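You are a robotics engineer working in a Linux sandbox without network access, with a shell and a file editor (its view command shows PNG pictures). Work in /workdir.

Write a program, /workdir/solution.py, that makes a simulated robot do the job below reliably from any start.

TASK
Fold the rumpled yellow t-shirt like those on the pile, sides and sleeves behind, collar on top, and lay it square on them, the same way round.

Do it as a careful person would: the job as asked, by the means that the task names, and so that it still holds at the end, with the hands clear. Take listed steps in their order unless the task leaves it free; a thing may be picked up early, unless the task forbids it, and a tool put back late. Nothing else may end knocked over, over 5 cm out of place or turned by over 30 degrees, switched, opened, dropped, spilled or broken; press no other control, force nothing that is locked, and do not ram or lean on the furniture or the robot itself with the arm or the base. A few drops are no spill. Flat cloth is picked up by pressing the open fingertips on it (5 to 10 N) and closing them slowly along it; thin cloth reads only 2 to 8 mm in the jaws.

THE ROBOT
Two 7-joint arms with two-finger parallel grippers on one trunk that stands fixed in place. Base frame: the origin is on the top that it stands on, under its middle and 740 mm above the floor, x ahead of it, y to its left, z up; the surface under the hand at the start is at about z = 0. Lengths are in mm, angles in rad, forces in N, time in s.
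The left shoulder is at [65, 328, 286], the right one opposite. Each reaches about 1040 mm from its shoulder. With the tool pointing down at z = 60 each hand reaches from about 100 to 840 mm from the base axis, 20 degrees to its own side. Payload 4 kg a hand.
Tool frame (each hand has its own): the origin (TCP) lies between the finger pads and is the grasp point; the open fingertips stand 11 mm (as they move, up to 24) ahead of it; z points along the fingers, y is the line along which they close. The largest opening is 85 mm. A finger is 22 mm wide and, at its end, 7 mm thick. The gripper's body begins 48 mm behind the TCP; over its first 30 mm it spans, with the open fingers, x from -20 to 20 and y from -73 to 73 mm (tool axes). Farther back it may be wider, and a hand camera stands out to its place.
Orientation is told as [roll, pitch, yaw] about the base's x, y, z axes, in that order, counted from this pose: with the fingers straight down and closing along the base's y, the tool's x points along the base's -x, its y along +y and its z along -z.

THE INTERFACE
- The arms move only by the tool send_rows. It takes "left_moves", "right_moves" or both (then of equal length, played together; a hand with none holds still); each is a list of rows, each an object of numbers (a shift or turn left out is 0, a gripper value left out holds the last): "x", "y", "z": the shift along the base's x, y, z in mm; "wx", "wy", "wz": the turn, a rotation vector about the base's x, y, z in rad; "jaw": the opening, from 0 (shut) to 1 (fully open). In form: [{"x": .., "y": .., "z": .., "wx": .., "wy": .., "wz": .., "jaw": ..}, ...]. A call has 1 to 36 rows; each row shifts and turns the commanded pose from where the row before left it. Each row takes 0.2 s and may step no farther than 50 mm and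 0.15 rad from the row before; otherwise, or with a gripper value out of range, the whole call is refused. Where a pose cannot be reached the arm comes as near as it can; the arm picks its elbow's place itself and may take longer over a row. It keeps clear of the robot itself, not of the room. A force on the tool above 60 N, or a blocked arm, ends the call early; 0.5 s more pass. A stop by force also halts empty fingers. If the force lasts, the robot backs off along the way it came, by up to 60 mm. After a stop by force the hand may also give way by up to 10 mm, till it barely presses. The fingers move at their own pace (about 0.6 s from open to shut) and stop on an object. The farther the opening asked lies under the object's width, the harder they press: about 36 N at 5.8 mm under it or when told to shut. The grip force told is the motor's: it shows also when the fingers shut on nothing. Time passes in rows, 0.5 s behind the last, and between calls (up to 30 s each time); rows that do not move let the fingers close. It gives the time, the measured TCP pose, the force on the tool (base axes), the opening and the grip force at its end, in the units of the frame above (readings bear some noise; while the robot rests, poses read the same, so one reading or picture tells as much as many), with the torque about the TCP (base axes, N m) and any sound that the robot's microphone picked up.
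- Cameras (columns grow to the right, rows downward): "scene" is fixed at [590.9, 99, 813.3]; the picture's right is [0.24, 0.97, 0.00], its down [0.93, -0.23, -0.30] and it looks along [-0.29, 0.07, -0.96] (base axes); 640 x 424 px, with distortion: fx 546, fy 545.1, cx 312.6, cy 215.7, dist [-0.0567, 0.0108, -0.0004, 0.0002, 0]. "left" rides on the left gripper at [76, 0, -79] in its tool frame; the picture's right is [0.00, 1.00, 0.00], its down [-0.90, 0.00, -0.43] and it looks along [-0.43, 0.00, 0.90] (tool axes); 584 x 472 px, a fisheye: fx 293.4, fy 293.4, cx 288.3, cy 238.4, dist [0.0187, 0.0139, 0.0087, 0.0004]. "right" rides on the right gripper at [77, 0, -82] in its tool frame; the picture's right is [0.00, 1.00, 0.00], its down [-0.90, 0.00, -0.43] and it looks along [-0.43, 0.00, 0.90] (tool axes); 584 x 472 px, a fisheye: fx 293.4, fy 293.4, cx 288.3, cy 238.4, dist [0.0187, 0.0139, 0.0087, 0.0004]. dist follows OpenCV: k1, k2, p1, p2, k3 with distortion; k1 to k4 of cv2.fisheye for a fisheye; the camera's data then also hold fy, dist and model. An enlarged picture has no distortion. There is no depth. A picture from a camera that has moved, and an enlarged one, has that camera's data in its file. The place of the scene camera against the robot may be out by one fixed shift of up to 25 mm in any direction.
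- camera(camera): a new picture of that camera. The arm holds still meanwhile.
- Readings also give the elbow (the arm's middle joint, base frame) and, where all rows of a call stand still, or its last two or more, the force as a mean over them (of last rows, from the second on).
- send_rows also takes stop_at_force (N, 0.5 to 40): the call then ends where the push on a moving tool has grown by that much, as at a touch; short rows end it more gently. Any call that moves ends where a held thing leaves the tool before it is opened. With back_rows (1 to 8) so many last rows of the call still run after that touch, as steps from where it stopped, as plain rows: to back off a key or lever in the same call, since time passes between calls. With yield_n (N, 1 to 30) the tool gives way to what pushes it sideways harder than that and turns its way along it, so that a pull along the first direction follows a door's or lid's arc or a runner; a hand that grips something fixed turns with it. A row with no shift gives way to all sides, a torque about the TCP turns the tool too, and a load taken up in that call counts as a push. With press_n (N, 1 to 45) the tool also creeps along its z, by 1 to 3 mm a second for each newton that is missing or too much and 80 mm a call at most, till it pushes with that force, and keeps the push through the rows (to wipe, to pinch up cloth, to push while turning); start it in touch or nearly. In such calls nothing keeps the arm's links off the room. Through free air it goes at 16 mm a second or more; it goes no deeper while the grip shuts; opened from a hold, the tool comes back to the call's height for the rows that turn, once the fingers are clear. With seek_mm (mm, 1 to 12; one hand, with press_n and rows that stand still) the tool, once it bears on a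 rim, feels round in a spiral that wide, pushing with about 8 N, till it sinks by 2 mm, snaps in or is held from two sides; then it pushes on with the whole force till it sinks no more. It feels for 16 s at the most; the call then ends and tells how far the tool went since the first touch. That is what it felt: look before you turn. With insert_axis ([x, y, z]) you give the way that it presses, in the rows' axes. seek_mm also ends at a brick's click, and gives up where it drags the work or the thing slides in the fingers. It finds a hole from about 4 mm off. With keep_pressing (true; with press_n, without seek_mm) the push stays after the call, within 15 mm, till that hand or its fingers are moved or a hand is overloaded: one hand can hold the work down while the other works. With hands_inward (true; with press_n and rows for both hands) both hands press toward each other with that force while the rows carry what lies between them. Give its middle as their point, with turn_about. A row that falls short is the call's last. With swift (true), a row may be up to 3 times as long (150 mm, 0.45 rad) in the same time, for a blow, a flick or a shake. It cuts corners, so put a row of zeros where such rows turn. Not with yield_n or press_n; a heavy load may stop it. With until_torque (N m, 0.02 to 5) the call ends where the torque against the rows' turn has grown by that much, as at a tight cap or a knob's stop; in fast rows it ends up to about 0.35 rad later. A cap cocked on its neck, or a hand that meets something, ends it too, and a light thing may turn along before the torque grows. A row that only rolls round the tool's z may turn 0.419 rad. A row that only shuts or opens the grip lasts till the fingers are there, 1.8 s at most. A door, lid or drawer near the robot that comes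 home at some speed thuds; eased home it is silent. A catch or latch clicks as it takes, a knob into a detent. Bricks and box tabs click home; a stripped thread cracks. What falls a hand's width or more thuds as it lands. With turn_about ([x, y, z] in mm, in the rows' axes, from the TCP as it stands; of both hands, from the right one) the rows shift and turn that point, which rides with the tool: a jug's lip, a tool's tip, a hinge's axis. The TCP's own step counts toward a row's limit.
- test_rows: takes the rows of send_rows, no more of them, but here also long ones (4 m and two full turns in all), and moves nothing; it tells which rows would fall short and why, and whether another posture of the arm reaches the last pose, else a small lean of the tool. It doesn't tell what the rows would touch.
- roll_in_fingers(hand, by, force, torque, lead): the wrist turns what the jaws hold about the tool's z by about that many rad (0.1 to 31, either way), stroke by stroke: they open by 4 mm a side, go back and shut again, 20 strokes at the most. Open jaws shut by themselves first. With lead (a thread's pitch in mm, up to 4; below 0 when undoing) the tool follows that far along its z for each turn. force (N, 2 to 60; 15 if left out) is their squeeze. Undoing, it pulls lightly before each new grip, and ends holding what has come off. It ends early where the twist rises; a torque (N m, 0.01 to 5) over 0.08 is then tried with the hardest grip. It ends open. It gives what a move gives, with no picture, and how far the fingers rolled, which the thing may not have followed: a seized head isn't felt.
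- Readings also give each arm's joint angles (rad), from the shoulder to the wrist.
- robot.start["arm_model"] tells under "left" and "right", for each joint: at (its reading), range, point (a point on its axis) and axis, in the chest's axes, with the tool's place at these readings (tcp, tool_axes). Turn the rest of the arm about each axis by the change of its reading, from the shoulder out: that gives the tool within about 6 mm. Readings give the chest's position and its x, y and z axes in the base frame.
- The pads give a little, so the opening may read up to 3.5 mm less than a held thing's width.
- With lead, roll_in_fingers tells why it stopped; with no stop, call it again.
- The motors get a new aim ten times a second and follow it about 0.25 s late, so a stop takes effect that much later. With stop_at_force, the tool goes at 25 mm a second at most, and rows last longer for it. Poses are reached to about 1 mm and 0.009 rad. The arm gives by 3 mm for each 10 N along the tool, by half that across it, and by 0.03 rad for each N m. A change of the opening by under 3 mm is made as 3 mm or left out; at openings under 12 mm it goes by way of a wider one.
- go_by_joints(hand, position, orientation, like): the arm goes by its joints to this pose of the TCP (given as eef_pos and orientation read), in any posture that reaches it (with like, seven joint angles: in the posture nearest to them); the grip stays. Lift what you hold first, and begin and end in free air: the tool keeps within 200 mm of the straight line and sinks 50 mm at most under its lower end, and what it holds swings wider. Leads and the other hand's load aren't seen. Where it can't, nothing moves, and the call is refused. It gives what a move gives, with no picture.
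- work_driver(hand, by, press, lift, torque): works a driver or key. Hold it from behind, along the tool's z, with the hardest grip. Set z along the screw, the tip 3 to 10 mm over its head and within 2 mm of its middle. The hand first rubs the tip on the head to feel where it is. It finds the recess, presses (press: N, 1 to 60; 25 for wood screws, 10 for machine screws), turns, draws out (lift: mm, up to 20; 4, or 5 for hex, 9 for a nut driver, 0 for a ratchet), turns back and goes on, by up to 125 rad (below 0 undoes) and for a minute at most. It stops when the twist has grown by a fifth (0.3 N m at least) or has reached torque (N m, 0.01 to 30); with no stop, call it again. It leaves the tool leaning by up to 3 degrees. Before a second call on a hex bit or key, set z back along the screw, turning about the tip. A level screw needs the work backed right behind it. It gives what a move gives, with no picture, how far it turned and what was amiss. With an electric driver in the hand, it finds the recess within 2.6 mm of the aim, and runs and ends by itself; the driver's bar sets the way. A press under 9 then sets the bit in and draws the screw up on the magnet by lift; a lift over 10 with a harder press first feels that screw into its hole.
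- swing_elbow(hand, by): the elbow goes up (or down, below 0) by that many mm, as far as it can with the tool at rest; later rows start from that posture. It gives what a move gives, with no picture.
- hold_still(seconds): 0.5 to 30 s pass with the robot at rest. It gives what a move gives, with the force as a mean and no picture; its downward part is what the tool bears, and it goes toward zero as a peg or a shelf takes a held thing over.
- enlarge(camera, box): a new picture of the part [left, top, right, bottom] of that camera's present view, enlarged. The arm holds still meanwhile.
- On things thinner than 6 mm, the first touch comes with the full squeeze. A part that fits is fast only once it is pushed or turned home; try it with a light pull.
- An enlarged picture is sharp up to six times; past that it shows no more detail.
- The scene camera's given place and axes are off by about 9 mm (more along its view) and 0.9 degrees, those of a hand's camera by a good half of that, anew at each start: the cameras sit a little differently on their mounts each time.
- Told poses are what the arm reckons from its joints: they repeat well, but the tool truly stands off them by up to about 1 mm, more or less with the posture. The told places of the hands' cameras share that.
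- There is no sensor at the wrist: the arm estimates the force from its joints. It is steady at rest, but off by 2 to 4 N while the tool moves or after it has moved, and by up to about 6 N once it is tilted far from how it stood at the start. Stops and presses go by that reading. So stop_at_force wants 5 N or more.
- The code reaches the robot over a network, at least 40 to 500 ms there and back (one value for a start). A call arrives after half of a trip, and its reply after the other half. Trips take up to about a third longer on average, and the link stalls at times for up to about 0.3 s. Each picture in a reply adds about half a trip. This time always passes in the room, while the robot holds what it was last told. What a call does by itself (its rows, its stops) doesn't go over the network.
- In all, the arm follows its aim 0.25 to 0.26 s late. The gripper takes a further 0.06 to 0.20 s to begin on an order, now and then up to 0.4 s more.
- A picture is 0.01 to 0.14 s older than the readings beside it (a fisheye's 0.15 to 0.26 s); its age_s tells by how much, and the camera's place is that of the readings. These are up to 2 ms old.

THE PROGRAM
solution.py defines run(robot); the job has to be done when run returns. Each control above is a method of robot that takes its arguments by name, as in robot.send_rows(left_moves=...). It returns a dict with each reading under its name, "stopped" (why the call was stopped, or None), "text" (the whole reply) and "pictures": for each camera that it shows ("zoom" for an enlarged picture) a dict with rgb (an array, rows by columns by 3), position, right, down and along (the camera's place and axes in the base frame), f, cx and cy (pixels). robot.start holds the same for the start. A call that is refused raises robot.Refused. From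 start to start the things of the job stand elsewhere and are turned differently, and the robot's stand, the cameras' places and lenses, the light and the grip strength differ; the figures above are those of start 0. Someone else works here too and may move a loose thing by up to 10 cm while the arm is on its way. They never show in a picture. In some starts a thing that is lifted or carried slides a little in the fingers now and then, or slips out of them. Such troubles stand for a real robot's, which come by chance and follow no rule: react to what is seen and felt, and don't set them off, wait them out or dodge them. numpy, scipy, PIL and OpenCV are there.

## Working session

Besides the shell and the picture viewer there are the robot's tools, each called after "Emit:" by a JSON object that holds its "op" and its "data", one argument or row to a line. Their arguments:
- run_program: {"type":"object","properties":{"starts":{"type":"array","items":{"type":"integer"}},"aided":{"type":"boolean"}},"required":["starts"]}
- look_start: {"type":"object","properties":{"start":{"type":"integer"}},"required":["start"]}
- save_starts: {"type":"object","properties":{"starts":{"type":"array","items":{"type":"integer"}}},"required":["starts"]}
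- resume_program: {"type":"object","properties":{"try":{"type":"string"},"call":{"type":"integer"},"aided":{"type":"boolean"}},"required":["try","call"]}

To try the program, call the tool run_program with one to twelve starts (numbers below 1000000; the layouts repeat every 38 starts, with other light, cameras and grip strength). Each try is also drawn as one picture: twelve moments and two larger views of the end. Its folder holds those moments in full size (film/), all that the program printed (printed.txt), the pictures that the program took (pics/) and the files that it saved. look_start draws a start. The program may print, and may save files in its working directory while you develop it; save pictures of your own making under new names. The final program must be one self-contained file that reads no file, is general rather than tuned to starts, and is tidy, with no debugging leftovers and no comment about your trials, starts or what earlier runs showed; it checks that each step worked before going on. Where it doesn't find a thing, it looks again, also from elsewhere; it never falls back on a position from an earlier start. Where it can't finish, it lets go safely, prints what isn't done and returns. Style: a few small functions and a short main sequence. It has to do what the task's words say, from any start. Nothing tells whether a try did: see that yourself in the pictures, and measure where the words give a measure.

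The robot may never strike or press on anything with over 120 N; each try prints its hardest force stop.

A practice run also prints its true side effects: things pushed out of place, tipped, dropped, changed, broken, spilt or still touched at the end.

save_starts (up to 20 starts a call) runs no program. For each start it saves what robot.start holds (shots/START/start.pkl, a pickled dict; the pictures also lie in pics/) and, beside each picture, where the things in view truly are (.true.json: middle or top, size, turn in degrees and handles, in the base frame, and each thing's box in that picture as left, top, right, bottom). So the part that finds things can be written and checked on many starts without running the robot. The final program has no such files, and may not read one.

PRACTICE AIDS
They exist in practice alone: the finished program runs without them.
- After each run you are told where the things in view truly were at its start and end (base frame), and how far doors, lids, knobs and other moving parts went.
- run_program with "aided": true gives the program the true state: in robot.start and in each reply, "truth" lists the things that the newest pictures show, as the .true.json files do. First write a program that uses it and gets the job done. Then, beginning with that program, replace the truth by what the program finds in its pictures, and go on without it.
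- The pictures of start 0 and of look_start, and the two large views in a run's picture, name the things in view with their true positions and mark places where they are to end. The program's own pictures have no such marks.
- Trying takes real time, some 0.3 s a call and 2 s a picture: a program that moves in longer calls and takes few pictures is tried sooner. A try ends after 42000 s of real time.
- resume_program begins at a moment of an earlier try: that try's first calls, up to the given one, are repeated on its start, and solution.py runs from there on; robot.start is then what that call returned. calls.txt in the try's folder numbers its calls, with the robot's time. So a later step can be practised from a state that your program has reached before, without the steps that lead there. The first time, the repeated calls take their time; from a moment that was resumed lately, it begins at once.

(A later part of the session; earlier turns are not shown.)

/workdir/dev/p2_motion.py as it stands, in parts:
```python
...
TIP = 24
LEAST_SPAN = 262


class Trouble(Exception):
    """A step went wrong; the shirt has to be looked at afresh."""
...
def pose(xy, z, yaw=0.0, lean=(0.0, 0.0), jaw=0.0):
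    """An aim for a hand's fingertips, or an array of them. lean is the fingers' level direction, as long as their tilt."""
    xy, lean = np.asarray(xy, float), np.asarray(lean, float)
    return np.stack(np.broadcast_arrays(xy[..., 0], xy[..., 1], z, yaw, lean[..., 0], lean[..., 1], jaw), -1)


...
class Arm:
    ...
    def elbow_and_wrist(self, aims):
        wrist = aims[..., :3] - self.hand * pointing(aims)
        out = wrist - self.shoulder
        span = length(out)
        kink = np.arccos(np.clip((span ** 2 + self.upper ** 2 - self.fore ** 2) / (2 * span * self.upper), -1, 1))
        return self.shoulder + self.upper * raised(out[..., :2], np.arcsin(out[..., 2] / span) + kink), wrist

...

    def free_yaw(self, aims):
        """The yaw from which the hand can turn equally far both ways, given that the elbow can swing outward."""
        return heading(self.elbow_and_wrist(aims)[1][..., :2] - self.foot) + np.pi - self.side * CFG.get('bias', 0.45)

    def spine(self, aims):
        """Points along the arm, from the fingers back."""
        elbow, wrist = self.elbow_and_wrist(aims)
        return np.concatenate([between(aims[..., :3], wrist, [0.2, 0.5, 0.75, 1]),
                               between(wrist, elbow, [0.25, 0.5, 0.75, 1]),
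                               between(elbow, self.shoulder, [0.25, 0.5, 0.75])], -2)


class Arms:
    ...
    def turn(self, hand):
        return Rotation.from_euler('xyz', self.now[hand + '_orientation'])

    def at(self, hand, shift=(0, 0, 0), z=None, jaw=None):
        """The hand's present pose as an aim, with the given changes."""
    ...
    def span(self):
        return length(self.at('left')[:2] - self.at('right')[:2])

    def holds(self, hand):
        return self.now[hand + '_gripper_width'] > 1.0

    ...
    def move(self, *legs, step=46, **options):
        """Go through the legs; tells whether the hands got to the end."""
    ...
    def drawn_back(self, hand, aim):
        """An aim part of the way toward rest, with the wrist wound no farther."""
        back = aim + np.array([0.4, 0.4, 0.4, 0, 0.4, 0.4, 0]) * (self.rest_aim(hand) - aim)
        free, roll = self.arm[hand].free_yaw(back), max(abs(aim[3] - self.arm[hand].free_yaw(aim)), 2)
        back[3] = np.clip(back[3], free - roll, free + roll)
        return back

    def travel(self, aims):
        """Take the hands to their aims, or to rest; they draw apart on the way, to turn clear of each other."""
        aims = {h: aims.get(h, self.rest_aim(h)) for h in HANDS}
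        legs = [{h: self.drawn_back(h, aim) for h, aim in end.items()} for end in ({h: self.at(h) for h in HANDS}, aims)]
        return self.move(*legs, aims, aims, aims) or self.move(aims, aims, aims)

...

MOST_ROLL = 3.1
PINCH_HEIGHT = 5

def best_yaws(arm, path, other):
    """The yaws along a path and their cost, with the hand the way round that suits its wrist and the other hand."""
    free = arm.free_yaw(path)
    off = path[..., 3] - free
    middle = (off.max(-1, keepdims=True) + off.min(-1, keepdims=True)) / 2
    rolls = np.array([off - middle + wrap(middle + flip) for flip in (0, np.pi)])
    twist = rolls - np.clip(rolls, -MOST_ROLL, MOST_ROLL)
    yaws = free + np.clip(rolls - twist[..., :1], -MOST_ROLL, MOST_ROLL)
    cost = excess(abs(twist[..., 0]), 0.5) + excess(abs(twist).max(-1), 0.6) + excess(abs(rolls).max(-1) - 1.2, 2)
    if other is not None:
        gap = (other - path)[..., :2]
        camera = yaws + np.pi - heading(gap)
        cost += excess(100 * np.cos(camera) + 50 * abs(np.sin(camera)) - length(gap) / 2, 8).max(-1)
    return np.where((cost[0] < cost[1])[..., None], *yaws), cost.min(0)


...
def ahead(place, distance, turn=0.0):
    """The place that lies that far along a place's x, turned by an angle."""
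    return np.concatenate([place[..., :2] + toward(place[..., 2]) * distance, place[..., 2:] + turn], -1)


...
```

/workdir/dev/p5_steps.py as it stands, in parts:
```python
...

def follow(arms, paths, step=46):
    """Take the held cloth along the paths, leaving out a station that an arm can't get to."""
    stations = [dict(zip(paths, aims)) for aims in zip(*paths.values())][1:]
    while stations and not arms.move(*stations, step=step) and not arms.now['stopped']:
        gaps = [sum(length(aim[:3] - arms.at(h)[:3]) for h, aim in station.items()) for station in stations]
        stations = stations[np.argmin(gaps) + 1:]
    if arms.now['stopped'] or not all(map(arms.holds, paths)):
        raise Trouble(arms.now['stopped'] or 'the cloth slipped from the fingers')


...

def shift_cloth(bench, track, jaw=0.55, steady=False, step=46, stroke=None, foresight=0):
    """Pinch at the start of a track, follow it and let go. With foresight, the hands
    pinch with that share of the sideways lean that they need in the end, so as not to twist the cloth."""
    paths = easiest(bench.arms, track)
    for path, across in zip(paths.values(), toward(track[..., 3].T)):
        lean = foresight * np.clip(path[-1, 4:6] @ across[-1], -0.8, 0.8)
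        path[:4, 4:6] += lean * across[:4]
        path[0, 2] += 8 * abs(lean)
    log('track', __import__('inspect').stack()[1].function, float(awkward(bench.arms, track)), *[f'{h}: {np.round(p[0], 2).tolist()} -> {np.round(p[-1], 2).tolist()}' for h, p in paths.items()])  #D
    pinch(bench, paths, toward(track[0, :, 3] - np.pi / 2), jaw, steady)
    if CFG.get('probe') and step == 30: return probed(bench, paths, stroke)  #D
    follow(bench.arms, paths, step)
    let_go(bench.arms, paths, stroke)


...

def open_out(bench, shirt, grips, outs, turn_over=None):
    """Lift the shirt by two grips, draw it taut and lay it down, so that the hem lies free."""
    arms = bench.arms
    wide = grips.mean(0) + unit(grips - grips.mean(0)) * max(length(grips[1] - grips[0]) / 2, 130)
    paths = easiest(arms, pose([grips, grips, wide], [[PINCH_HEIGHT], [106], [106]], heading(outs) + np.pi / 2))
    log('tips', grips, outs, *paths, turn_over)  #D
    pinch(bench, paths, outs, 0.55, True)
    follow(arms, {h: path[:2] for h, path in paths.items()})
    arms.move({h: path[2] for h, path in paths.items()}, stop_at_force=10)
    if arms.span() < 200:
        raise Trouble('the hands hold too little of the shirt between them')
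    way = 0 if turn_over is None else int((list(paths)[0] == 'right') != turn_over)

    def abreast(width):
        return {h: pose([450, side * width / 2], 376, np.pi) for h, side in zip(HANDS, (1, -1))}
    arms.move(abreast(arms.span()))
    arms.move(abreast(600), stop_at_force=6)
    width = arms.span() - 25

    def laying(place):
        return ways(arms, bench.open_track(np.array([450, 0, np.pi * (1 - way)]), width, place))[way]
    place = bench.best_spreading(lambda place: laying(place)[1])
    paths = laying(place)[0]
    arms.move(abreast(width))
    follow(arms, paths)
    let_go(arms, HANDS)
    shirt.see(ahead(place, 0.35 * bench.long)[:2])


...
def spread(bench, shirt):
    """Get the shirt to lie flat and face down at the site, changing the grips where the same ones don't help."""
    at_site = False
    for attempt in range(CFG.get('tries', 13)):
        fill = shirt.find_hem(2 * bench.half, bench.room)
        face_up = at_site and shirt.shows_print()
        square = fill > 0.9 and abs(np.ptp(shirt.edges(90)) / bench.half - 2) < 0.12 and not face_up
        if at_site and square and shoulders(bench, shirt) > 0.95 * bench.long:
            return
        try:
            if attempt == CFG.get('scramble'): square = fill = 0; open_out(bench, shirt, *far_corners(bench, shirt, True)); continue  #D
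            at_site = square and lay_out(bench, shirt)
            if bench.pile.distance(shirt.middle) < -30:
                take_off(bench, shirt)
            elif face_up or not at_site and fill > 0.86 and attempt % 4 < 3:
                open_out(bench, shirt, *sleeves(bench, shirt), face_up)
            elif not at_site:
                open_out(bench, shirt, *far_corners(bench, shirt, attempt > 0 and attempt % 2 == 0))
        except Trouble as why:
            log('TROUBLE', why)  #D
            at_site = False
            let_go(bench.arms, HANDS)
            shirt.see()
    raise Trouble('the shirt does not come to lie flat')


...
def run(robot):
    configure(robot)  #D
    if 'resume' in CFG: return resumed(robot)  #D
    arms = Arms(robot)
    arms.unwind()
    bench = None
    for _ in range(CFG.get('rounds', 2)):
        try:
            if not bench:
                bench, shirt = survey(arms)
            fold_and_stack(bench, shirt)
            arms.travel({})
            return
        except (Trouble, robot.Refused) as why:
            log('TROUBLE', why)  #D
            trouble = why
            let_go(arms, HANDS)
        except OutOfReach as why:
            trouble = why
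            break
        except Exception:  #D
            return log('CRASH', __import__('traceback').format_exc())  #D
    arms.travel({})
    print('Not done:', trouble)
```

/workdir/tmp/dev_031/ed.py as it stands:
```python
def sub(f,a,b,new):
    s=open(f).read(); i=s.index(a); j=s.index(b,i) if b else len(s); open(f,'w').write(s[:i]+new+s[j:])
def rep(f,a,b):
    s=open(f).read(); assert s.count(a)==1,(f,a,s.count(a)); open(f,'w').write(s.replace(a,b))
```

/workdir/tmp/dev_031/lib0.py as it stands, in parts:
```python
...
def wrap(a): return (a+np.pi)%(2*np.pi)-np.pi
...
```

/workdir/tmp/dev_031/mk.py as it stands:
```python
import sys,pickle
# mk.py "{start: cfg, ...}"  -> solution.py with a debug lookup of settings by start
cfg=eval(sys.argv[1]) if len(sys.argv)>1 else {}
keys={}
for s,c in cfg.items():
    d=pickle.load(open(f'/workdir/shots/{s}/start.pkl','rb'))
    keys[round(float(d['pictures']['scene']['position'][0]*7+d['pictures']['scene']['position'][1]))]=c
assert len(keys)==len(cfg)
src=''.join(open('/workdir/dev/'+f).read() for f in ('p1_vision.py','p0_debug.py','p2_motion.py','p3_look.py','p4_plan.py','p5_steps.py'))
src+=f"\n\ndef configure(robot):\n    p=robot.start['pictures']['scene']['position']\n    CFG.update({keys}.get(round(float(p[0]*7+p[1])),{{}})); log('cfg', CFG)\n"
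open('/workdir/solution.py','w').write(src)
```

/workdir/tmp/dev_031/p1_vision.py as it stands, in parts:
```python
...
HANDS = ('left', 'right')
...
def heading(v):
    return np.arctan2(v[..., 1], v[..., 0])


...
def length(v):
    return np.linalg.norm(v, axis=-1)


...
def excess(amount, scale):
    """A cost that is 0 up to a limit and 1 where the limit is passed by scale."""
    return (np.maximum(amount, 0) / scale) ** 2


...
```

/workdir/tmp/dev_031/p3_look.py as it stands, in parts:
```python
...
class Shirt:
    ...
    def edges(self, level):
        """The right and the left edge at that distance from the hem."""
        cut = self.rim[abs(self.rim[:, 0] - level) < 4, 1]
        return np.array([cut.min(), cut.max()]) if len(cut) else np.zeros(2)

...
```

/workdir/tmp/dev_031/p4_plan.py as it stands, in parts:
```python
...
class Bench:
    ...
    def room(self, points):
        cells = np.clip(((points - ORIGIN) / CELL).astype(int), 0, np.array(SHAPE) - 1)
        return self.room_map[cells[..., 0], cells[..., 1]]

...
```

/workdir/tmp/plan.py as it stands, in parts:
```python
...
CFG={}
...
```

```bash
cd /workdir/runs; cut -c1-330 032_start24/log.txt
```

```text
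CASE (189, 133, -42) half 1.4 ('right', [2.2, 2.3, 2.5, 2.7, 2.9, 3.1, 3.1], [0.0, 0.0, 0.0, 0.0, 0.0, 0.0, -0.1]) ('left', [2.0, 2.0, 2.0, 2.0, 2.0, 2.0, 2.0], [0.0, 0.0, 0.0, 0.0, 0.0, 0.0, 0.0])
  travel[33] t=22.4 r=14 l:[256, 154, 142] F[1, -1, 0] w42.9 q-0.3,-1.7 r:[177, 66, 141] F[1, 2, 0] w42.3 q-0.6,2.4
  run[3] t=24.5 r=16 l:[255, 153, 41] F[2, -1, 0] w0.0 q-0.1,-1.8 r:[176, 64, 41] F[2, 1, -1] w0.0 q-0.4,2.2
   q [0.98, 0.7, -0.44, 1.96, 0.51, 0.59, 2.22] [213.9, -110.1, 610.0] [220.2, 214.0, 657.1]
  run[11] t=27.7 r=19 l:[440, -15, 52] F[2, -2, -2] w0.0 q-0.2,-1.7 r:[360, -100, 52] F[2, 2, 0] w0.0 q-1.1,2.8
   q [-0.3, 1.06, -1.12, 1.92, 0.71, 0.86, 2.81] [405.0, -447.0, 496.9] [352.2, 111.0, 495.0]
  let_go[4] t=30.1 r=21 l:[473, -44, 150] F[1, -2, -1] w27.9 q-0.2,-1.6 r:[394, -131, 150] F[4, 1, 0] w27.9 q-1.4,2.8
  travel[36] t=38.4 r=26 l:[389, 380, 399] F[1, -2, -3] w85.2 q-0.1,0.1 r:[390, -378, 400] F[1, 3, 1] w85.2 q-0.8,0.1
CASE (189, 133, -42) carry 4.81 ('right', [2.5, 2.5, 2.6, 2.6, 2.6, 2.7, 2.8, 2.9, 2.9], [0.0, 0.0, 0.0, 0.0, 0.0, 0.0, 0.0, 0.0, 0.0]) ('left', [2.0, 2.0, 1.8, 1.6, 1.4, 1.4, 1.5, 1.5, 1.6], [0.0, 0.0, 0.0, 0.0, 0.0, 0.0, 0.0, 0.0, 0.0])
  travel[5] t=40.4 r=27 l:[391, 380, 400] F[1, -1, -2] w85.2 q-0.1,0.1 r:[390, -379, 400] F[1, 4, 1] w85.2 q-0.8,0.1
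  travel[33] t=53.0 r=35 l:[324, 88, 142] F[1, 0, 0] w42.3 q-0.4,-1.8 r:[248, 3, 142] F[2, 2, 0] w43.2 q-0.5,2.6
  run[3] t=55.1 r=36 l:[325, 89, 40] F[0, -1, 1] w0.0 q-0.2,-1.9 r:[248, 2, 41] F[0, 1, 0] w0.0 q-0.4,2.5
   q [0.8, 0.64, -0.35, 2.06, 0.45, 0.5, 2.5] [238.9, -155.0, 624.0] [264.0, 210.0, 634.2]
  run[33] t=62.7 r=42 l:[590, 244, 92] F[1, -2, 0] w0.0 q-0.2,-1.2 r:[511, 160, 91] F[3, 4, 2] w0.0 q-1.3,3.1
   q [0.3, 1.41, -1.27, 0.68, 0.63, 1.45, 3.06] [458.1, -216.1, 360.0] [436.1, 239.7, 452.9]
  let_go[6] t=66.3 r=45 l:[622, 215, 138] F[2, -2, -2] w27.9 q-0.2,-1.2 r:[544, 130, 165] F[2, -1, 1] w27.9 q-1.7,3.0 left hand out of reach, approached as far as the arm can: row 5 (row 5: the arm would meet the other arm; short by 28.0 mm and 0.035 rad)
  travel[36] t=74.5 r=50 l:[389, 379, 400] F[1, -3, -2] w85.2 q-0.3,0.1 r:[390, -378, 400] F[2, 1, -2] w85.2 q-1.2,-0.0
  travel[2] t=75.9 r=51 l:[389, 379, 399] F[2, -3, -2] w85.2 q-0.3,0.1 r:[390, -378, 400] F[2, 1, -2] w85.2 q-1.2,-0.0
CASE (259, 197, -41.4) half 1.28 ('right', [2.4, 2.4, 2.6, 2.7, 2.9, 3.0, 3.1], [-0.0, -0.0, -0.0, -0.0, -0.0, -0.0, -0.0]) ('left', [1.7, 1.7, 1.8, 1.8, 1.9, 1.9, 1.9], [-0.0, -0.0, -0.0, -0.0, -0.0, -0.0, -0.0])
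  travel[5] t=78.0 r=52 l:[390, 379, 400] F[1, -2, -1] w85.2 q-0.3,0.1 r:[390, -379, 400] F[2, 2, -3] w85.2 q-1.2,-0.0
  travel[34] t=92.4 r=61 l:[324, 217, 141] F[0, -1, 0] w42.3 q-0.3,-1.4 r:[248, 129, 141] F[1, 2, 1] w42.9 q-0.6,2.5
  run[3] t=94.5 r=62 l:[324, 218, 41] F[2, -1, -1] w0.0 q-0.1,-1.5 r:[247, 128, 41] F[1, 2, -1] w0.0 q-0.5,2.4
   q [0.88, 0.83, -0.49, 1.66, 0.52, 0.78, 2.38] [261.7, -95.0, 571.2] [259.1, 275.9, 652.9]
  run[11] t=97.8 r=65 l:[511, 54, 52] F[1, -1, -1] w0.0 q-0.2,-1.5 r:[433, -35, 52] F[2, 1, 0] w0.0 q-1.1,2.9
   q [-0.14, 1.16, -1.13, 1.59, 0.71, 1.03, 2.91] [439.0, -393.1, 457.8] [390.0, 155.9, 481.0]
  let_go[5] t=100.4 r=67 l:[544, 25, 150] F[1, -2, -1] w27.9 q-0.2,-1.5 r:[467, -64, 151] F[3, 0, 1] w27.9 q-1.3,2.9
  travel[36] t=108.7 r=72 l:[390, 378, 401] F[-1, -1, -2] w85.2 q-0.2,0.1 r:[390, -379, 399] F[2, 1, 0] w85.2 q-0.7,0.1
CASE (259, 197, -41.4) carry 2.47 ('right', [2.5, 2.5, 2.6, 2.7, 2.7, 2.7, 2.8, 2.9, 3.0], [0.0, 0.0, 0.0, 0.0, 0.0, 0.0, 0.0, 0.0, 0.0]) ('left', [1.8, 1.8, 1.6, 1.4, 1.3, 1.3, 1.4, 1.5, 1.5], [0.0, 0.0, 0.0, 0.0, 0.0, 0.0, 0.0, 0.0, 0.0])
  travel[5] t=110.7 r=74 l:[390, 380, 399] F[-1, -1, -1] w85.2 q-0.2,0.2 r:[391, -380, 400] F[2, 0, 0] w85.2 q-0.7,0.1
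  travel[34] t=123.5 r=81 l:[394, 154, 140] F[2, -1, -1] w42.3 q-0.1,-1.4 r:[320, 67, 141] F[2, 1, 0] w42.9 q-0.5,2.7
  run[3] t=125.0 r=83 l:[396, 154, 40] F[1, -1, 0] w0.0 q-0.1,-1.4 r:[319, 66, 41] F[2, 0, 1] w0.0 q-0.5,2.6
   q [0.7, 0.79, -0.46, 1.74, 0.49, 0.73, 2.58] [291.0, -142.0, 583.1] [282.0, 237.1, 631.1]
  run[33] t=133.1 r=90 l:[660, 314, 93] F[1, -2, 0] w0.0 q0.1,-1.0 r:[572, 228, 100] F[4, 1, 2] w0.0 q-2.3,3.1 right hand out of reach, approached as far as the arm can: row 33 (row 33: joint 7 at its end (1 is at the shoulder); short by 12.0 mm and 0.0 rad)
   q [0.44, 1.65, -2.28, 0.52, 1.66, 1.54, 3.06] [445.8, -165.1, 259.0] [452.1, 252.9, 418.1]
  let_go[6] t=134.9 r=91 l:[674, 299, 98] F[1, -2, 0] w27.9 q0.1,-1.0 r:[576, 224, 101] F[4, 1, 1] w27.9 q-2.3,3.1 right hand out of reach, approached as far as the arm can: row 2 (row 2: joint 7 at its end (1 is at the shoulder); short by 17.0 mm and 0.0 rad)
  travel[36] t=143.1 r=96 l:[390, 381, 400] F[0, -1, -2] w85.2 q-0.1,0.2 r:[392, -380, 400] F[2, 2, 1] w85.2 q-1.7,-0.4
  travel[3] t=144.7 r=97 l:[390, 381, 400] F[0, -1, -1] w85.2 q-0.1,0.1 r:[392, -380, 400] F[2, 3, 1] w85.2 q-1.7,-0.4
CASE (241, 63, -42.4) half 1.83 ('right', [2.4, 2.5, 2.7, 3.0, 3.1, 3.1, 3.1], [0.0, 0.0, 0.0, 0.0, -0.1, -0.2, -0.3]) ('left', [2.1, 2.1, 2.1, 2.1, 2.0, 2.0, 2.0], [0.0, 0.0, 0.0, 0.0, 0.0, 0.0, 0.0])
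  travel[5] t=146.7 r=99 l:[390, 380, 400] F[0, -1, -1] w85.2 q-0.1,0.1 r:[390, -379, 400] F[1, 2, 1] w85.2 q-1.7,-0.4
  travel[33] t=161.7 r=108 l:[307, 83, 141] F[1, -2, 2] w42.9 q-0.4,-1.8 r:[227, -4, 141] F[1, 0, -3] w42.3 q-0.5,2.6
  run[3] t=163.8 r=109 l:[308, 82, 41] F[0, -1, -1] w0.0 q-0.3,-2.0 r:[227, -5, 41] F[3, 1, 1] w0.0 q-0.4,2.4
   q [0.83, 0.63, -0.36, 2.11, 0.47, 0.48, 2.43] [229.9, -153.9, 628.1] [261.2, 206.9, 634.1]
  run[12] t=167.4 r=113 l:[497, -91, 52] F[1, -2, 0] w0.0 q-0.3,-1.7 r:[418, -179, 52] F[1, 2, 2] w0.0 q-1.1,2.8
   q [-0.48, 1.09, -1.11, 1.81, 0.68, 1.0, 2.84] [385.0, -507.1, 486.0] [374.0, 73.0, 399.1]
  let_go[6] t=170.1 r=119 l:[527, -118, 153] F[2, -2, 1] w27.9 q-0.3,-1.7 r:[452, -209, 151] F[2, 0, 0] w27.9 q-1.3,2.9
  travel[35] t=178.2 r=125 l:[391, 380, 400] F[0, -2, -2] w85.2 q-0.3,0.1 r:[390, -380, 398] F[1, 2, 0] w85.2 q-0.7,0.1
CASE (241, 63, -42.4) carry 5.16 ('right', [2.7, 2.7, 2.8, 2.8, 2.8, 2.8, 2.9, 3.0, 3.1], [0.0, 0.0, 0.0, 0.0, 0.0, 0.0, 0.0, 0.0, 0.0]) ('left', [2.1, 2.1, 1.8, 1.7, 1.5, 1.5, 1.6, 1.6, 1.6], [0.0, 0.0, -0.0, -0.0, 0.0, 0.0, 0.0, 0.0, 0.0])
  travel[5] t=180.2 r=127 l:[391, 380, 400] F[-1, -2, -2] w85.2 q-0.3,0.1 r:[390, -380, 400] F[1, 3, 0] w85.2 q-0.7,0.1
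  travel[32] t=193.5 r=135 l:[385, 9, 141] F[1, -3, 0] w42.3 q-0.3,-1.8 r:[306, -75, 141] F[-1, 0, 0] w42.0 q-0.7,2.7
  run[3] t=195.6 r=137 l:[384, 11, 42] F[1, -2, 1] w0.0 q-0.2,-1.9 r:[306, -75, 41] F[2, 1, -2] w0.0 q-0.5,2.5
   q [0.42, 0.65, -0.52, 2.14, 0.66, 0.51, 2.52] [293.0, -233.2, 622.2] [290.0, 175.9, 603.2]
  run[33] t=203.8 r=145 l:[647, 179, 100] F[1, 0, 0] w0.0 q-0.2,-1.2 r:[570, 93, 101] F[2, -1, 1] w0.0 q-2.3,3.1 left hand out of reach, approached as far as the arm can: row 33 (row 33: the arm would meet the other arm; short by 10.0 mm and 0.017 rad) right hand out of reach, approached as far as the arm can: row 33 (row 33: jo
   q [0.3, 1.65, -2.32, 0.55, 1.64, 1.86, 3.05] [466.0, -222.1, 258.9] [436.8, 203.0, 424.0]
  let_go[7] t=205.6 r=147 l:[650, 176, 101] F[2, 1, -2] w27.9 q-0.2,-1.2 r:[571, 91, 102] F[1, 0, 1] w27.9 q-2.3,3.0 left hand out of reach, approached as far as the arm can: row 2 (row 2: the arm would meet the other arm; short by 12.0 mm and 0.035 rad) right hand out of reach, approached as far as the arm can: row 2 (row 2: jo
  travel[36] t=213.8 r=152 l:[390, 379, 401] F[1, -3, -3] w85.2 q-0.3,0.1 r:[389, -378, 400] F[2, 2, 0] w85.2 q-1.3,-0.1
  travel[2] t=215.2 r=153 l:[390, 379, 401] F[1, -3, -2] w85.2 q-0.3,0.1 r:[389, -378, 400] F[2, 2, 0] w85.2 q-1.3,-0.1
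CASE (262, 174, -35.5) half 1.55 ('right', [2.5, 2.6, 2.7, 2.9, 3.1, 3.1, 3.1], [0.0, 0.0, 0.0, 0.0, 0.0, -0.1, -0.2]) ('left', [1.9, 1.9, 1.9, 1.9, 1.9, 1.9, 1.9], [0.0, 0.0, 0.0, 0.0, 0.0, 0.0, 0.0])
  travel[5] t=217.2 r=155 l:[389, 380, 400] F[1, -2, -2] w85.2 q-0.3,0.1 r:[390, -380, 400] F[2, 1, 1] w85.2 q-1.3,-0.1
  travel[34] t=232.0 r=164 l:[324, 202, 140] F[1, -1, -1] w42.9 q-0.2,-1.5 r:[256, 107, 140] F[1, 0, 0] w42.9 q-0.5,2.6
  run[3] t=234.2 r=166 l:[326, 201, 41] F[1, 1, 0] w0.0 q-0.1,-1.6 r:[258, 105, 41] F[1, 1, 0] w0.0 q-0.5,2.5
   q [0.84, 0.8, -0.47, 1.73, 0.5, 0.73, 2.53] [263.0, -110.1, 581.9] [256.1, 260.0, 652.0]
  run[12] t=237.6 r=169 l:[552, 40, 52] F[1, -2, -1] w0.0 q-0.1,-1.5 r:[484, -57, 52] F[4, 1, 1] w0.0 q-1.1,3.0
   q [-0.13, 1.21, -1.12, 1.4, 0.68, 1.19, 2.98] [447.1, -392.0, 440.1] [404.9, 139.0, 433.1]
  let_go[6] t=240.2 r=172 l:[585, 15, 150] F[1, -2, -1] w27.9 q-0.1,-1.5 r:[519, -82, 151] F[2, 1, 1] w27.9 q-1.2,3.0
  travel[36] t=248.4 r=177 l:[390, 380, 402] F[1, -2, -2] w85.2 q-0.1,0.2 r:[389, -381, 399] F[2, 2, -1] w85.2 q-0.6,0.1
CASE (262, 174, -35.5) carry 2.8 ('right', [2.8, 2.8, 2.8, 2.7, 2.7, 2.8, 2.8, 2.9, 3.0], [0.0, 0.0, 0.0, 0.0, 0.0, 0.0, 0.0, 0.0, 0.0]) ('left', [1.9, 1.9, 1.6, 1.4, 1.3, 1.3, 1.4, 1.4, 1.5], [0.0, 0.0, 0.0, 0.0, -0.0, -0.0, -0.0, -0.0, -0.0])
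  travel[5] t=250.5 r=179 l:[390, 379, 400] F[2, -2, -1] w85.2 q-0.1,0.1 r:[390, -380, 400] F[2, 2, -1] w85.2 q-0.6,0.1
  travel[35] t=263.1 r=187 l:[426, 127, 140] F[1, 1, -1] w42.3 q-0.2,-1.6 r:[359, 34, 140] F[1, 0, 2] w43.2 q-0.7,2.8
  run[3] t=265.2 r=189 l:[427, 128, 40] F[1, 0, -2] w0.0 q-0.2,-1.7 r:[359, 33, 41] F[1, 1, 0] w0.0 q-0.6,2.7
   q [0.52, 0.81, -0.57, 1.75, 0.61, 0.75, 2.69] [327.1, -185.1, 576.9] [302.8, 238.9, 616.9]
  run[36] t=273.2 r=196 l:[683, 356, 153] F[0, -3, 0] w0.0 q-0.1,-1.0 r:[598, 269, 154] F[3, 2, 0] w0.0 q-2.3,3.1 right hand out of reach, approached as far as the arm can: row 32 (row 32: joint 7 at its end (1 is at the shoulder); short by 8.0 mm and 0.0 rad)
   q [0.47, 1.58, -2.3, 0.47, 1.65, 1.42, 3.06] [441.9, -151.9, 287.0] [436.0, 287.0, 469.9]
  let_go[6] t=275.1 r=197 l:[701, 343, 157] F[2, -2, -2] w27.9 q-0.1,-1.0 r:[605, 263, 156] F[4, 1, 0] w27.9 q-2.3,3.1 right hand out of reach, approached as far as the arm can: row 2 (row 2: joint 7 at its end (1 is at the shoulder); short by 13.0 mm and 0.017 rad)
  travel[36] t=283.3 r=202 l:[390, 381, 401] F[2, 0, -2] w85.2 q-0.3,0.1 r:[389, -381, 400] F[2, 1, 1] w85.2 q-1.8,-0.5
  travel[3] t=284.9 r=203 l:[390, 380, 401] F[2, 0, -2] w85.2 q-0.3,0.1 r:[389, -381, 400] F[2, 1, 1] w85.2 q-1.8,-0.5
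CASE (192, 11, -19) half 2.84 ('right', [-3.1, -3.0, -2.7, -2.5, -2.4, -2.3, -2.2], [0.3, 0.3, 0.3, 0.3, 0.3, 0.3, 0.3]) ('left', [2.7, 2.6, 2.5, 2.4, 2.3, 2.3, 2.3], [0.0, 0.0, 0.0, 0.0, 0.0, 0.0, 0.0])
  travel[5] t=286.9 r=205 l:[390, 379, 400] F[1, 0, -2] w85.2 q-0.3,0.1 r:[390, -380, 401] F[2, 2, 1] w85.2 q-1.8,-0.5
  travel[18] t=299.5 r=213 l:[244, 55, 141] F[1, -2, -2] w42.9 q-0.5,-2.5 r:[206, -57, 141] F[2, 2, 0] w42.3 q-0.6,-2.9
  run[3] t=301.6 r=214 l:[245, 55, 41] F[1, -1, -1] w0.0 q-0.3,-2.7 r:[207, -56, 41] F[2, 2, -1] w0.0 q-0.1,-2.9
   q [0.96, 0.54, -0.15, 2.29, 0.24, 0.33, -2.9] [187.1, -157.2, 648.3] [233.9, 181.0, 639.1]
  run[12] t=305.2 r=221 l:[563, -53, 54] F[0, -1, -1] w0.0 q-0.4,-1.9 r:[527, -166, 51] F[1, 1, 1] w0.0 q-0.2,-1.8
   q [0.1, 0.97, -0.22, 1.26, -0.05, 1.25, -1.8] [406.0, -301.0, 523.0] [416.2, 137.2, 400.9]
  let_go[6] t=307.9 r=239 l:[602, -65, 152] F[1, -1, -2] w27.9 q-0.5,-1.9 r:[568, -180, 150] F[4, 0, 1] w27.9 q-0.2,-1.8
  travel[21] t=313.2 r=247 l:[390, 379, 401] F[1, -2, -2] w85.2 q-0.8,0.1 r:[391, -380, 400] F[2, 2, 1] w85.2 q-0.4,0.1
CASE (192, 11, -19) carry 4.64 ('right', [3.1, 3.1, 2.9, 2.8, 2.7, 2.7, 2.8, 2.9, 2.9], [-0.2, -0.2, -0.2, -0.2, -0.2, -0.2, -0.2, -0.2, -0.2]) ('left', [2.4, 2.4, 2.0, 1.7, 1.5, 1.5, 1.5, 1.6, 1.6], [0.0, 0.0, 0.0, 0.0, 0.0, 0.0, 0.0, 0.0, 0.0])
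  travel[5] t=315.2 r=249 l:[390, 380, 400] F[2, -2, -1] w85.2 q-0.7,0.1 r:[390, -380, 400] F[1, 2, 0] w85.2 q-0.4,0.1
  travel[35] t=329.5 r=258 l:[421, -8, 140] F[1, -1, -2] w42.3 q-0.1,-2.1 r:[381, -115, 140] F[3, 0, 0] w42.3 q-1.2,2.7
  run[3] t=331.2 r=259 l:[420, -6, 41] F[1, -2, -1] w0.0 q-0.1,-2.1 r:[382, -116, 40] F[1, 2, -2] w0.0 q-1.0,2.6
   q [-0.06, 0.9, -1.0, 2.02, 1.04, 0.85, 2.59] [385.0, -357.1, 552.1] [289.0, 151.1, 590.2]
  run[36] t=340.1 r=268 l:[789, 176, 95] F[1, -2, -1] w0.0 q-0.0,-1.2 r:[708, 92, 99] F[4, 3, 2] w0.0 q-2.3,3.1 right hand out of reach, approached as far as the arm can: row 36 (row 36: joint 7 at its end (1 is at the shoulder); short by 13.0 mm and 0.0 rad)
   q [0.21, 1.63, -2.28, 0.47, 1.66, 1.5, 3.06] [474.0, -257.0, 265.0] [436.9, 199.8, 420.8]
  let_go[7] t=342.1 r=269 l:[802, 171, 97] F[0, -2, -1] w27.9 q-0.0,-1.2 r:[714, 88, 100] F[3, 4, 2] w27.9 q-2.2,3.1 right hand out of reach, approached as far as the arm can: row 2 (row 2: joint 7 at its end (1 is at the shoulder); short by 8.0 mm and 0.017 rad)
  travel[36] t=350.3 r=275 l:[391, 380, 402] F[1, -2, -1] w85.2 q-0.2,0.1 r:[391, -378, 400] F[1, 0, -1] w85.2 q-1.7,-0.4
  travel[1] t=351.6 r=276 l:[391, 380, 402] F[1, -2, 0] w85.2 q-0.2,0.1 r:[391, -378, 400] F[1, 0, -1] w85.2 q-1.7,-0.4
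CASE (200, 128, -37) half 1.55 ('right', [2.4, 2.5, 2.6, 2.8, 3.0, 3.1, 3.1], [0.0, 0.0, 0.0, 0.0, 0.0, -0.1, -0.1]) ('left', [2.1, 2.1, 2.1, 2.1, 2.1, 2.1, 2.0], [0.0, 0.0, 0.0, 0.0, 0.0, 0.0, 0.0])
  travel[5] t=353.6 r=277 l:[390, 380, 400] F[1, -2, 0] w85.2 q-0.2,0.1 r:[391, -380, 400] F[2, 1, 0] w85.2 q-1.7,-0.4
  travel[33] t=368.9 r=287 l:[264, 154, 141] F[2, 0, 1] w42.3 q-0.4,-1.8 r:[194, 59, 142] F[1, 1, -1] w42.3 q-0.5,2.5
  run[3] t=371.2 r=289 l:[264, 154, 41] F[0, -2, -1] w0.0 q-0.2,-2.0 r:[193, 59, 41] F[1, 1, -1] w0.0 q-0.4,2.4
   q [0.96, 0.69, -0.4, 1.96, 0.48, 0.58, 2.39] [217.0, -114.0, 612.0] [229.9, 223.0, 656.2]
  run[11] t=374.4 r=292 l:[463, 3, 53] F[2, -2, 2] w0.0 q-0.3,-1.7 r:[392, -90, 52] F[2, 0, 2] w0.0 q-1.1,2.8
   q [-0.26, 1.11, -1.14, 1.78, 0.71, 0.98, 2.84] [420.0, -435.9, 476.1] [377.1, 139.0, 486.1]
  let_go[5] t=376.9 r=294 l:[498, -23, 151] F[2, -2, -2] w27.9 q-0.3,-1.7 r:[427, -117, 151] F[5, 1, 2] w27.9 q-1.4,2.9
  travel[36] t=385.1 r=300 l:[390, 378, 399] F[2, -1, -1] w85.2 q-0.3,0.1 r:[390, -379, 398] F[1, 2, 2] w85.2 q-0.7,0.1
CASE (200, 128, -37) carry 4.83 ('right', [2.6, 2.6, 2.6, 2.6, 2.6, 2.7, 2.8, 2.9, 2.9], [0.0, 0.0, 0.0, 0.0, -0.0, -0.0, -0.0, -0.0, -0.0]) ('left', [2.1, 2.1, 1.8, 1.6, 1.4, 1.4, 1.5, 1.5, 1.6], [0.0, 0.0, 0.0, 0.0, 0.0, 0.0, 0.0, 0.0, 0.0])
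  travel[5] t=387.2 r=302 l:[390, 380, 400] F[2, -1, 0] w85.2 q-0.3,0.1 r:[391, -379, 400] F[1, 2, 2] w85.2 q-0.7,0.1
  travel[34] t=400.4 r=311 l:[338, 94, 140] F[1, -1, 0] w42.9 q-0.2,-1.8 r:[269, 3, 141] F[1, 0, 0] w42.9 q-0.5,2.7
  run[3] t=402.0 r=312 l:[340, 96, 41] F[1, -1, 0] w0.0 q-0.2,-1.8 r:[270, 3, 40] F[1, 2, 1] w0.0 q-0.4,2.6
   q [0.75, 0.66, -0.36, 2.02, 0.45, 0.54, 2.63] [252.1, -159.1, 618.9] [262.1, 207.1, 634.0]
  run[33] t=409.7 r=319 l:[590, 245, 92] F[2, -2, -1] w0.0 q-0.1,-1.2 r:[511, 159, 91] F[2, 0, 2] w0.0 q-1.3,3.1
   q [0.3, 1.42, -1.29, 0.69, 0.65, 1.45, 3.06] [459.9, -218.9, 357.0] [430.9, 226.1, 456.0]
  let_go[6] t=412.2 r=321 l:[623, 220, 168] F[3, 0, -4] w27.9 q-0.0,-1.2 r:[549, 133, 151] F[-1, -1, 2] w27.9 q-1.8,3.0 right hand out of reach, approached as far as the arm can: row 5 (row 5: the arm would meet the other arm; short by 16.0 mm and 0.0 rad)
  travel[36] t=420.4 r=326 l:[390, 377, 400] F[1, -2, 0] w85.2 q-0.2,0.1 r:[389, -380, 398] F[1, 0, 0] w85.2 q-1.3,-0.1
  travel[2] t=421.8 r=327 l:[390, 377, 400] F[1, -2, 0] w85.2 q-0.2,0.1 r:[389, -380, 398] F[1, 0, 0] w85.2 q-1.3,-0.1
CASE (230, 100, -30) half 2.15 ('right', [2.6, 2.7, 2.9, 3.1, 3.1, 3.1, 3.1], [0.0, 0.0, 0.0, -0.0, -0.2, -0.3, -0.4]) ('left', [2.2, 2.2, 2.2, 2.1, 2.1, 2.1, 2.1], [0.0, 0.0, 0.0, 0.0, 0.0, 0.0, 0.0])
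  travel[5] t=423.8 r=329 l:[390, 380, 400] F[0, -3, 1] w85.2 q-0.2,0.1 r:[389, -379, 400] F[1, 0, 0] w85.2 q-1.3,-0.1
  travel[34] t=438.2 r=338 l:[290, 133, 140] F[1, -2, 0] w43.2 q-0.3,-1.9 r:[232, 32, 140] F[1, 0, 1] w42.9 q-0.7,2.7
  run[3] t=440.3 r=339 l:[291, 133, 41] F[0, -2, 0] w0.0 q-0.2,-2.0 r:[232, 31, 41] F[2, 0, 2] w0.0 q-0.5,2.5
   q [0.76, 0.71, -0.52, 1.99, 0.6, 0.6, 2.52] [261.1, -148.0, 608.3] [242.0, 220.9, 649.1]
  run[12] t=443.8 r=343 l:[548, -15, 52] F[2, -1, 1] w0.0 q-0.2,-1.7 r:[490, -118, 52] F[3, 1, 1] w0.0 q-1.1,3.0
   q [-0.24, 1.2, -1.11, 1.41, 0.69, 1.26, 2.96] [437.9, -430.1, 441.8] [408.1, 123.1, 403.1]
  let_go[6] t=446.4 r=345 l:[583, -35, 151] F[0, -3, -3] w27.9 q-0.2,-1.7 r:[528, -140, 150] F[3, 0, 1] w27.9 q-1.2,3.0
  travel[36] t=454.7 r=350 l:[391, 380, 400] F[2, -2, -2] w85.2 q-0.3,0.1 r:[389, -379, 399] F[2, 0, 0] w85.2 q-0.6,0.1
CASE (230, 100, -30) carry 2.41 ('right', [3.0, 3.0, 2.9, 2.8, 2.7, 2.8, 2.9, 3.0, 3.0], [0.0, 0.0, 0.0, 0.0, 0.0, 0.0, 0.0, 0.0, 0.0]) ('left', [2.1, 2.1, 1.8, 1.6, 1.4, 1.4, 1.5, 1.5, 1.6], [-0.0, -0.0, 0.0, 0.0, -0.0, -0.0, -0.0, -0.0, -0.0])
  travel[5] t=456.7 r=351 l:[390, 380, 400] F[2, -1, -1] w85.2 q-0.3,0.1 r:[390, -379, 400] F[2, 0, 1] w85.2 q-0.6,0.1
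  travel[34] t=469.9 r=360 l:[416, 60, 140] F[1, -2, 0] w42.3 q-0.2,-1.8 r:[358, -41, 142] F[-1, 2, 0] w42.9 q-1.1,2.7
  run[3] t=472.0 r=361 l:[416, 60, 41] F[1, -1, 0] w0.0 q-0.2,-1.9 r:[358, -41, 42] F[0, 1, 0] w0.0 q-0.9,2.6
   q [0.19, 0.87, -0.9, 1.93, 0.95, 0.83, 2.57] [375.0, -276.0, 560.1] [298.0, 198.0, 607.0]
  run[34] t=480.3 r=369 l:[659, 246, 93] F[0, -3, -1] w0.0 q-0.1,-1.1 r:[575, 163, 97] F[2, 2, -1] w0.0 q-2.2,3.1 right hand out of reach, approached as far as the arm can: row 34 (row 34: joint 7 at its end (1 is at the shoulder); short by 8.0 mm and 0.017 rad)
   q [0.39, 1.62, -2.24, 0.48, 1.6, 1.7, 3.07] [456.1, -187.0, 270.0] [444.9, 228.9, 421.1]
  let_go[7] t=482.3 r=370 l:[671, 238, 97] F[2, -2, -1] w27.9 q-0.1,-1.1 r:[582, 157, 99] F[2, 1, 0] w27.9 q-2.3,3.1 right hand out of reach, approached as far as the arm can: row 2 (row 2: joint 7 at its end (1 is at the shoulder); short by 6.0 mm and 0.0 rad)
  travel[36] t=490.6 r=375 l:[390, 378, 400] F[1, -1, -2] w85.2 q-0.3,0.1 r:[389, -379, 400] F[0, 1, 0] w85.2 q-1.5,-0.2
  travel[2] t=491.9 r=376 l:[390, 378, 400] F[1, -1, -2] w85.2 q-0.3,0.1 r:[390, -379, 400] F[1, 1, 0] w85.2 q-1.5,-0.2
```

```bash
cd /workdir/dev; python3 - <<'E'
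from ed import *
f='p2_motion.py'
sub(f,"    def free_yaw(self, aims):","    def spine(",'''    def yaw_range(self, aims):
        """The middle of the yaws that the wrist allows, and their reach to either side; a bent elbow adds to it."""
        out = self.elbow_and_wrist(aims)[1] - self.shoulder
        swing = np.interp(length(out), [560, 690, 720], [0.75, 0.4, 0.33])
        return heading(out) + np.pi - self.side * swing / 2, MOST_ROLL + swing / 2

''')
rep(f,"MOST_ROLL = 3.1\n","")
rep(f,"LEAST_SPAN = 262\n","LEAST_SPAN = 262\nMOST_ROLL = 2.8\n")
sub(f,"        free, roll = self.arm[hand].free_yaw(back)","        return back","""        before, after = self.arm[hand].yaw_range(np.array([aim, back]))[0]
        roll = max(abs(aim[3] - before), 2)
        back[3] = np.clip(back[3], after - roll, after + roll)
""")
sub(f,"    free = arm.free_yaw(path)","    if other is not None","""    free, most = arm.yaw_range(path)
    off = path[..., 3] - free
    middle = (off.max(-1, keepdims=True) + off.min(-1, keepdims=True)) / 2
    rolls = np.array([off - middle + wrap(middle + flip) for flip in (0, np.pi)])
    over = rolls - np.clip(rolls, -most, most)
    twist = np.where(abs(over[..., :1]) > abs(over[..., -1:]), over[..., :1], over[..., -1:])
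    yaws = free + np.clip(rolls - twist, -most, most)
    cost = excess(abs(twist[..., 0]), 0.5) + excess(abs(over).max(-1), 0.6) + excess(abs(rolls).max(-1) - 1.4, 2)
""")
rep(f,"return self.now[hand + '_gripper_width'] > 1.0","return self.jaw[hand] == 0 and self.now[hand + '_gripper_width'] > 1.0")
f='p5_steps.py'
sub(f,"def follow(","def shift_cloth",'''def check_hold(arms, hands):
    if not all(map(arms.holds, hands)):
        raise Trouble('the cloth slipped from the fingers')


def follow(arms, paths, step=46):
    """Take the held cloth along the paths, leaving out a station that an arm can't get to."""
    stations = [dict(zip(paths, aims)) for aims in zip(*paths.values())][1:]
    while stations and not arms.move(*stations, step=step) and not arms.now['stopped']:
        gaps = [sum(length(aim[:3] - arms.at(h)[:3]) for h, aim in station.items()) for station in stations]
        stations = stations[np.argmin(gaps) + 1:]
    check_hold(arms, paths)
    if arms.now['stopped']:
        raise Trouble(arms.now['stopped'])


def let_go(arms, hands, stroke=None):
    """Open the fingers a little and draw them out, by a stroke that smooths the cloth or else the way they point, then up."""
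    back = {h: 40 * arms.turn(h).apply([0, 0, 1]) if stroke is None else stroke for h in hands}
    arms.move(*({h: arms.at(h, share * back[h], jaw=0.33) for h in hands} for share in (0, 1)))
    arms.move({h: arms.at(h, [0, 15 * arms.arm[h].side, 90]) for h in hands})


def put_down(bench):
    """Let go after trouble. Cloth that hangs from a hand is first laid on the table, away from its edges."""
    arms = bench.arms
    for hand in HANDS:
        if arms.holds(hand) and (arms.at(hand)[2] > 140 or bench.room(arms.at(hand)[:2]) < 0):
            start, end = (ahead(bench.site, share * bench.long)[:2] for share in (0.15, 0.5))
            arms.travel({hand: pose(start, 440, np.pi)})
            arms.move({hand: pose(end, 60, np.pi)})
    let_go(arms, HANDS)


''')
sub(f,"    arms.move({h: path[2] for h","    def laying",'''    arms.move({h: path[2] for h, path in paths.items()}, stop_at_force=10)
    check_hold(arms, HANDS)
    if arms.span() < 200:
        raise Trouble('the hands hold too little of the shirt between them')
    way = 0 if turn_over is None else int((list(paths)[0] == 'right') != turn_over)
    hold_up(arms, arms.span())
    hold_up(arms, 500, stop_at_force=6)
    width = arms.span() - 25
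    hold_up(arms, width)

''')
rep(f,"""    paths = laying(place)[0]
    arms.move(abreast(width))
    follow(arms, paths)
""","""    follow(arms, laying(place)[0])
""")
rep(f,"def open_out(",'''def hold_up(arms, span, **options):
    """Hold the shirt up in front of the robot, with the hands that far apart."""
    arms.move({h: pose([450, arm.side * span / 2], 376, np.pi) for h, arm in arms.arm.items()}, **options)
    check_hold(arms, HANDS)


def open_out(''')
rep(f,"""            at_site = False
            let_go(bench.arms, HANDS)
""","""            at_site = False
            put_down(bench)
""")
rep(f,"range(CFG.get('tries', 13))","range(CFG.get('tries', 16))")
rep(f,"""            trouble = why
            let_go(arms, HANDS)
""","""            trouble = why
            if bench:
                put_down(bench)
""")
rep(f,"CFG.get('rounds', 2)","CFG.get('rounds', 3)")
rep(f,"""    hold_up(arms, 500, stop_at_force=6)
""","""    hold_up(arms, 500, stop_at_force=6)
    if (h := CFG.pop('slip', None)): arms.move({h: arms.at(h, jaw=0.5)}); check_hold(arms, HANDS)  #D
""")
E
grep -n "free_yaw" *.py ../tmp/*.py | head; python3 mk.py "{}"; cd ../tmp; for n in 18 5 2 20 37 27 10 0 4; do echo "== $n"; python3 mock.py $n 2>&1 | grep -E "^(place|costs|track stack|CRASH|Trace|.*Error)|26.0" | cut -c1-300 | head -6; done
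```

```text
e11.py:16:            log('CASE', site, name, float(awkward(arms, track)), *[(h, np.round(q[:, 3] - arms.arm[h].free_yaw(q), 1).tolist(), np.round(wrap(2 * (q[:, 3] - track[:, 0, 3])) / 2, 1).tolist()) for h, q in paths.items()])
e4.py:6:    free = arms.free_yaw(hand, xy)
e4.py:123:    yaw = arms.free_yaw('left', xy) + wrap(yaw - arms.free_yaw('left', xy))
e4.py:127:    yaw2 = arms.free_yaw('left', end) + wrap(yaw2 - arms.free_yaw('left', end))
e5.py:5:    free = arms.free_yaw(hand, xy)
e5.py:137:    f0, f1 = arms.free_yaw('left', xy), arms.free_yaw('left', end)
e6.py:11:            aims = {h: pose(xy, 30 if rng.random() < .7 else rng.uniform(30, 470), arms.free_yaw(h, xy) + rng.uniform(-1.8, 1.8), rng.choice([0, .55]), toward(rng.uniform(0, 7)) * rng.choice([0, 0, .3]))}
e6.py:20:                xy = c + s * line * sep / 2; free = arms.free_yaw(h, xy)
e6.py:40:        arms.move({h: pose(c + s * line * 150, rng.uniform(180, 400), arms.free_yaw(h, c + s * line * 150) + rng.uniform(-1.5, 1.5), 0.5) for h, s in zip(HANDS, (1, -1))})
e9.py:117:    for h in HANDS: arms.camera_error[h][:2] = R[h]; arms.yaw[h] = arms.arm[h].free_yaw(arms.at(h))  #D
== 18
place [187.5, 146.79, -43.67] room 10.86 total 43.59
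costs [26.06, 0.02, 0.0, 1.6, 5.05]
place [276.12, 81.8, -90.61] room 5.0 total 13.19
track fold 1.15 right: [171.7, 79.02, 5.0, 7.09, -0.0, 0.0, 0.0] -> [325.98, -68.19, 26.0, 7.09, -0.29, 0.28, 0.0] left: [252.42, 163.72, 5.0, 3.95, -0.01, 0.01, 0.0] -> [406.75, 16.45, 26.0, 3.95, -0.29, 0.28, 0.0]
== 5
place [246.06, 216.38, -43.33] room 6.65 total 16.19
costs [5.74, 0.01, 0.03, 1.27, 2.5]
== 2
place [246.66, 143.93, -43.96] room 6.43 total 15.89
costs [4.17, 0.0, 0.0, 1.77, 3.52]
place [299.41, 104.18, -85.47] room 1.28 total 5.81
track fold 1.21 right: [231.02, 76.0, 5.0, 7.05, -0.0, 0.0, 0.0] -> [391.86, -79.45, 26.0, 7.05, -0.29, 0.28, 0.0] left: [311.8, 160.64, 5.0, 3.94, 0.0, 0.0, 0.0] -> [473.17, 4.68, 26.0, 3.94, -0.29, 0.28, 0.0]
== 20
place [243.67, 67.49, -43.7] room 5.93 total 17.31
costs [3.42, 0.02, 0.02, 2.81, 5.11]
place [301.31, 53.67, -94.67] room 0.6 total 8.48
track fold 1.65 right: [228.5, -0.31, 5.0, 6.89, -0.0, 0.0, 0.0] -> [389.34, -154.84, 26.0, 6.89, -0.29, 0.28, 0.0] left: [309.15, 84.46, 5.0, 3.95, -0.0, 0.0, 0.0] -> [470.4, -70.47, 26.0, 3.95, -0.29, 0.28, 0.0]
== 37
place [269.32, 212.43, -44.06] room 2.97 total 10.84
costs [2.57, 0.0, 0.0, 1.49, 3.81]
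== 27
place [186.61, 17.9, -20.46] room 0.16 total 7.48
costs [1.35, 0.13, 0.1, 2.1, 3.64]
place [320.61, 123.14, -82.27] room 0.0 total 3.48
track fold 2.09 right: [199.51, -50.11, 5.0, 1.45, 0.0, 0.0, 0.0] -> [490.02, -159.25, 26.0, 1.45, -0.37, 0.14, 0.0] left: [239.76, 59.75, 5.0, 4.35, -0.0, 0.0, 0.0] -> [531.17, -49.73, 26.0, 4.35, -0.34, 0.11, 0.0]
track stack 3.77 right: [370.84, -113.84, 6.76, 1.22, 0.08, 0.21, 0.0] -> [703.43, 94.66, 66.0, 0.79, -0.11, 0.63, 0.0] left: [411.17, -5.25, 6.64, 4.36, 0.07, 0.19, 0.0] -> [785.34, 176.57, 66.0, 3.93, 0.19, 0.29, 0.0]
== 10
place [225.96, 26.68, -18.02] room 0.0 total 12.47
costs [1.23, 0.17, 0.2, 1.66, 9.21]
place [321.96, 125.35, -81.99] room 0.0 total 3.7
half [224.64, 26.06, -18.02] [[36.14, -58.5], [36.4, 58.5]] [[348.46, -58.5], [348.46, 58.5]] 0.0
track fold 1.64 right: [240.91, -40.75, 5.0, 1.35, -0.0, 0.0, 0.0] -> [537.93, -137.34, 26.0, 1.35, -0.38, 0.12, 0.0] left: [277.35, 70.43, 5.0, 4.4, -0.0, 0.0, 0.0] -> [574.11, -26.08, 26.0, 4.4, -0.28, 0.05, 0.0]
track stack 9.24 right: [416.13, -97.84, 8.84, 1.26, 0.15, 0.46, 0.0] -> [853.05, 174.48, 66.0, 0.79, 0.44, 0.97, 0.0] left: [452.22, 13.07, 8.18, 4.4, 0.12, 0.38, 0.0] -> [935.52, 256.95, 66.0, 3.93, 0.6, 0.34, 0.0]
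== 0
place [233.58, -34.72, 17.22] room 0.0 total 7.56
costs [1.24, 0.24, 0.19, 1.6, 4.28]
== 4
place [226.1, 27.55, -18.13] room 0.0 total 9.16
costs [1.23, 0.17, 0.2, 1.66, 5.89]
place [322.71, 124.95, -81.86] room 0.0 total 3.71
track fold 1.65 right: [240.56, -39.87, 5.0, 1.36, -0.0, 0.0, 0.0] -> [538.31, -137.41, 26.0, 1.36, -0.38, 0.12, 0.0] left: [277.57, 71.12, 5.0, 4.4, -0.0, 0.0, 0.0] -> [574.73, -26.22, 26.0, 4.4, -0.28, 0.05, 0.0]
track stack 6.0 right: [415.94, -96.72, 8.74, 1.25, 0.15, 0.44, 0.0] -> [681.1, 322.1, 66.0, 1.57, 0.14, 0.78, 0.0] left: [452.27, 13.24, 5.29, 4.39, 0.01, 0.03, 0.0] -> [681.1, 437.9, 66.0, 4.71, -0.26, 0.06, 0.0]
```

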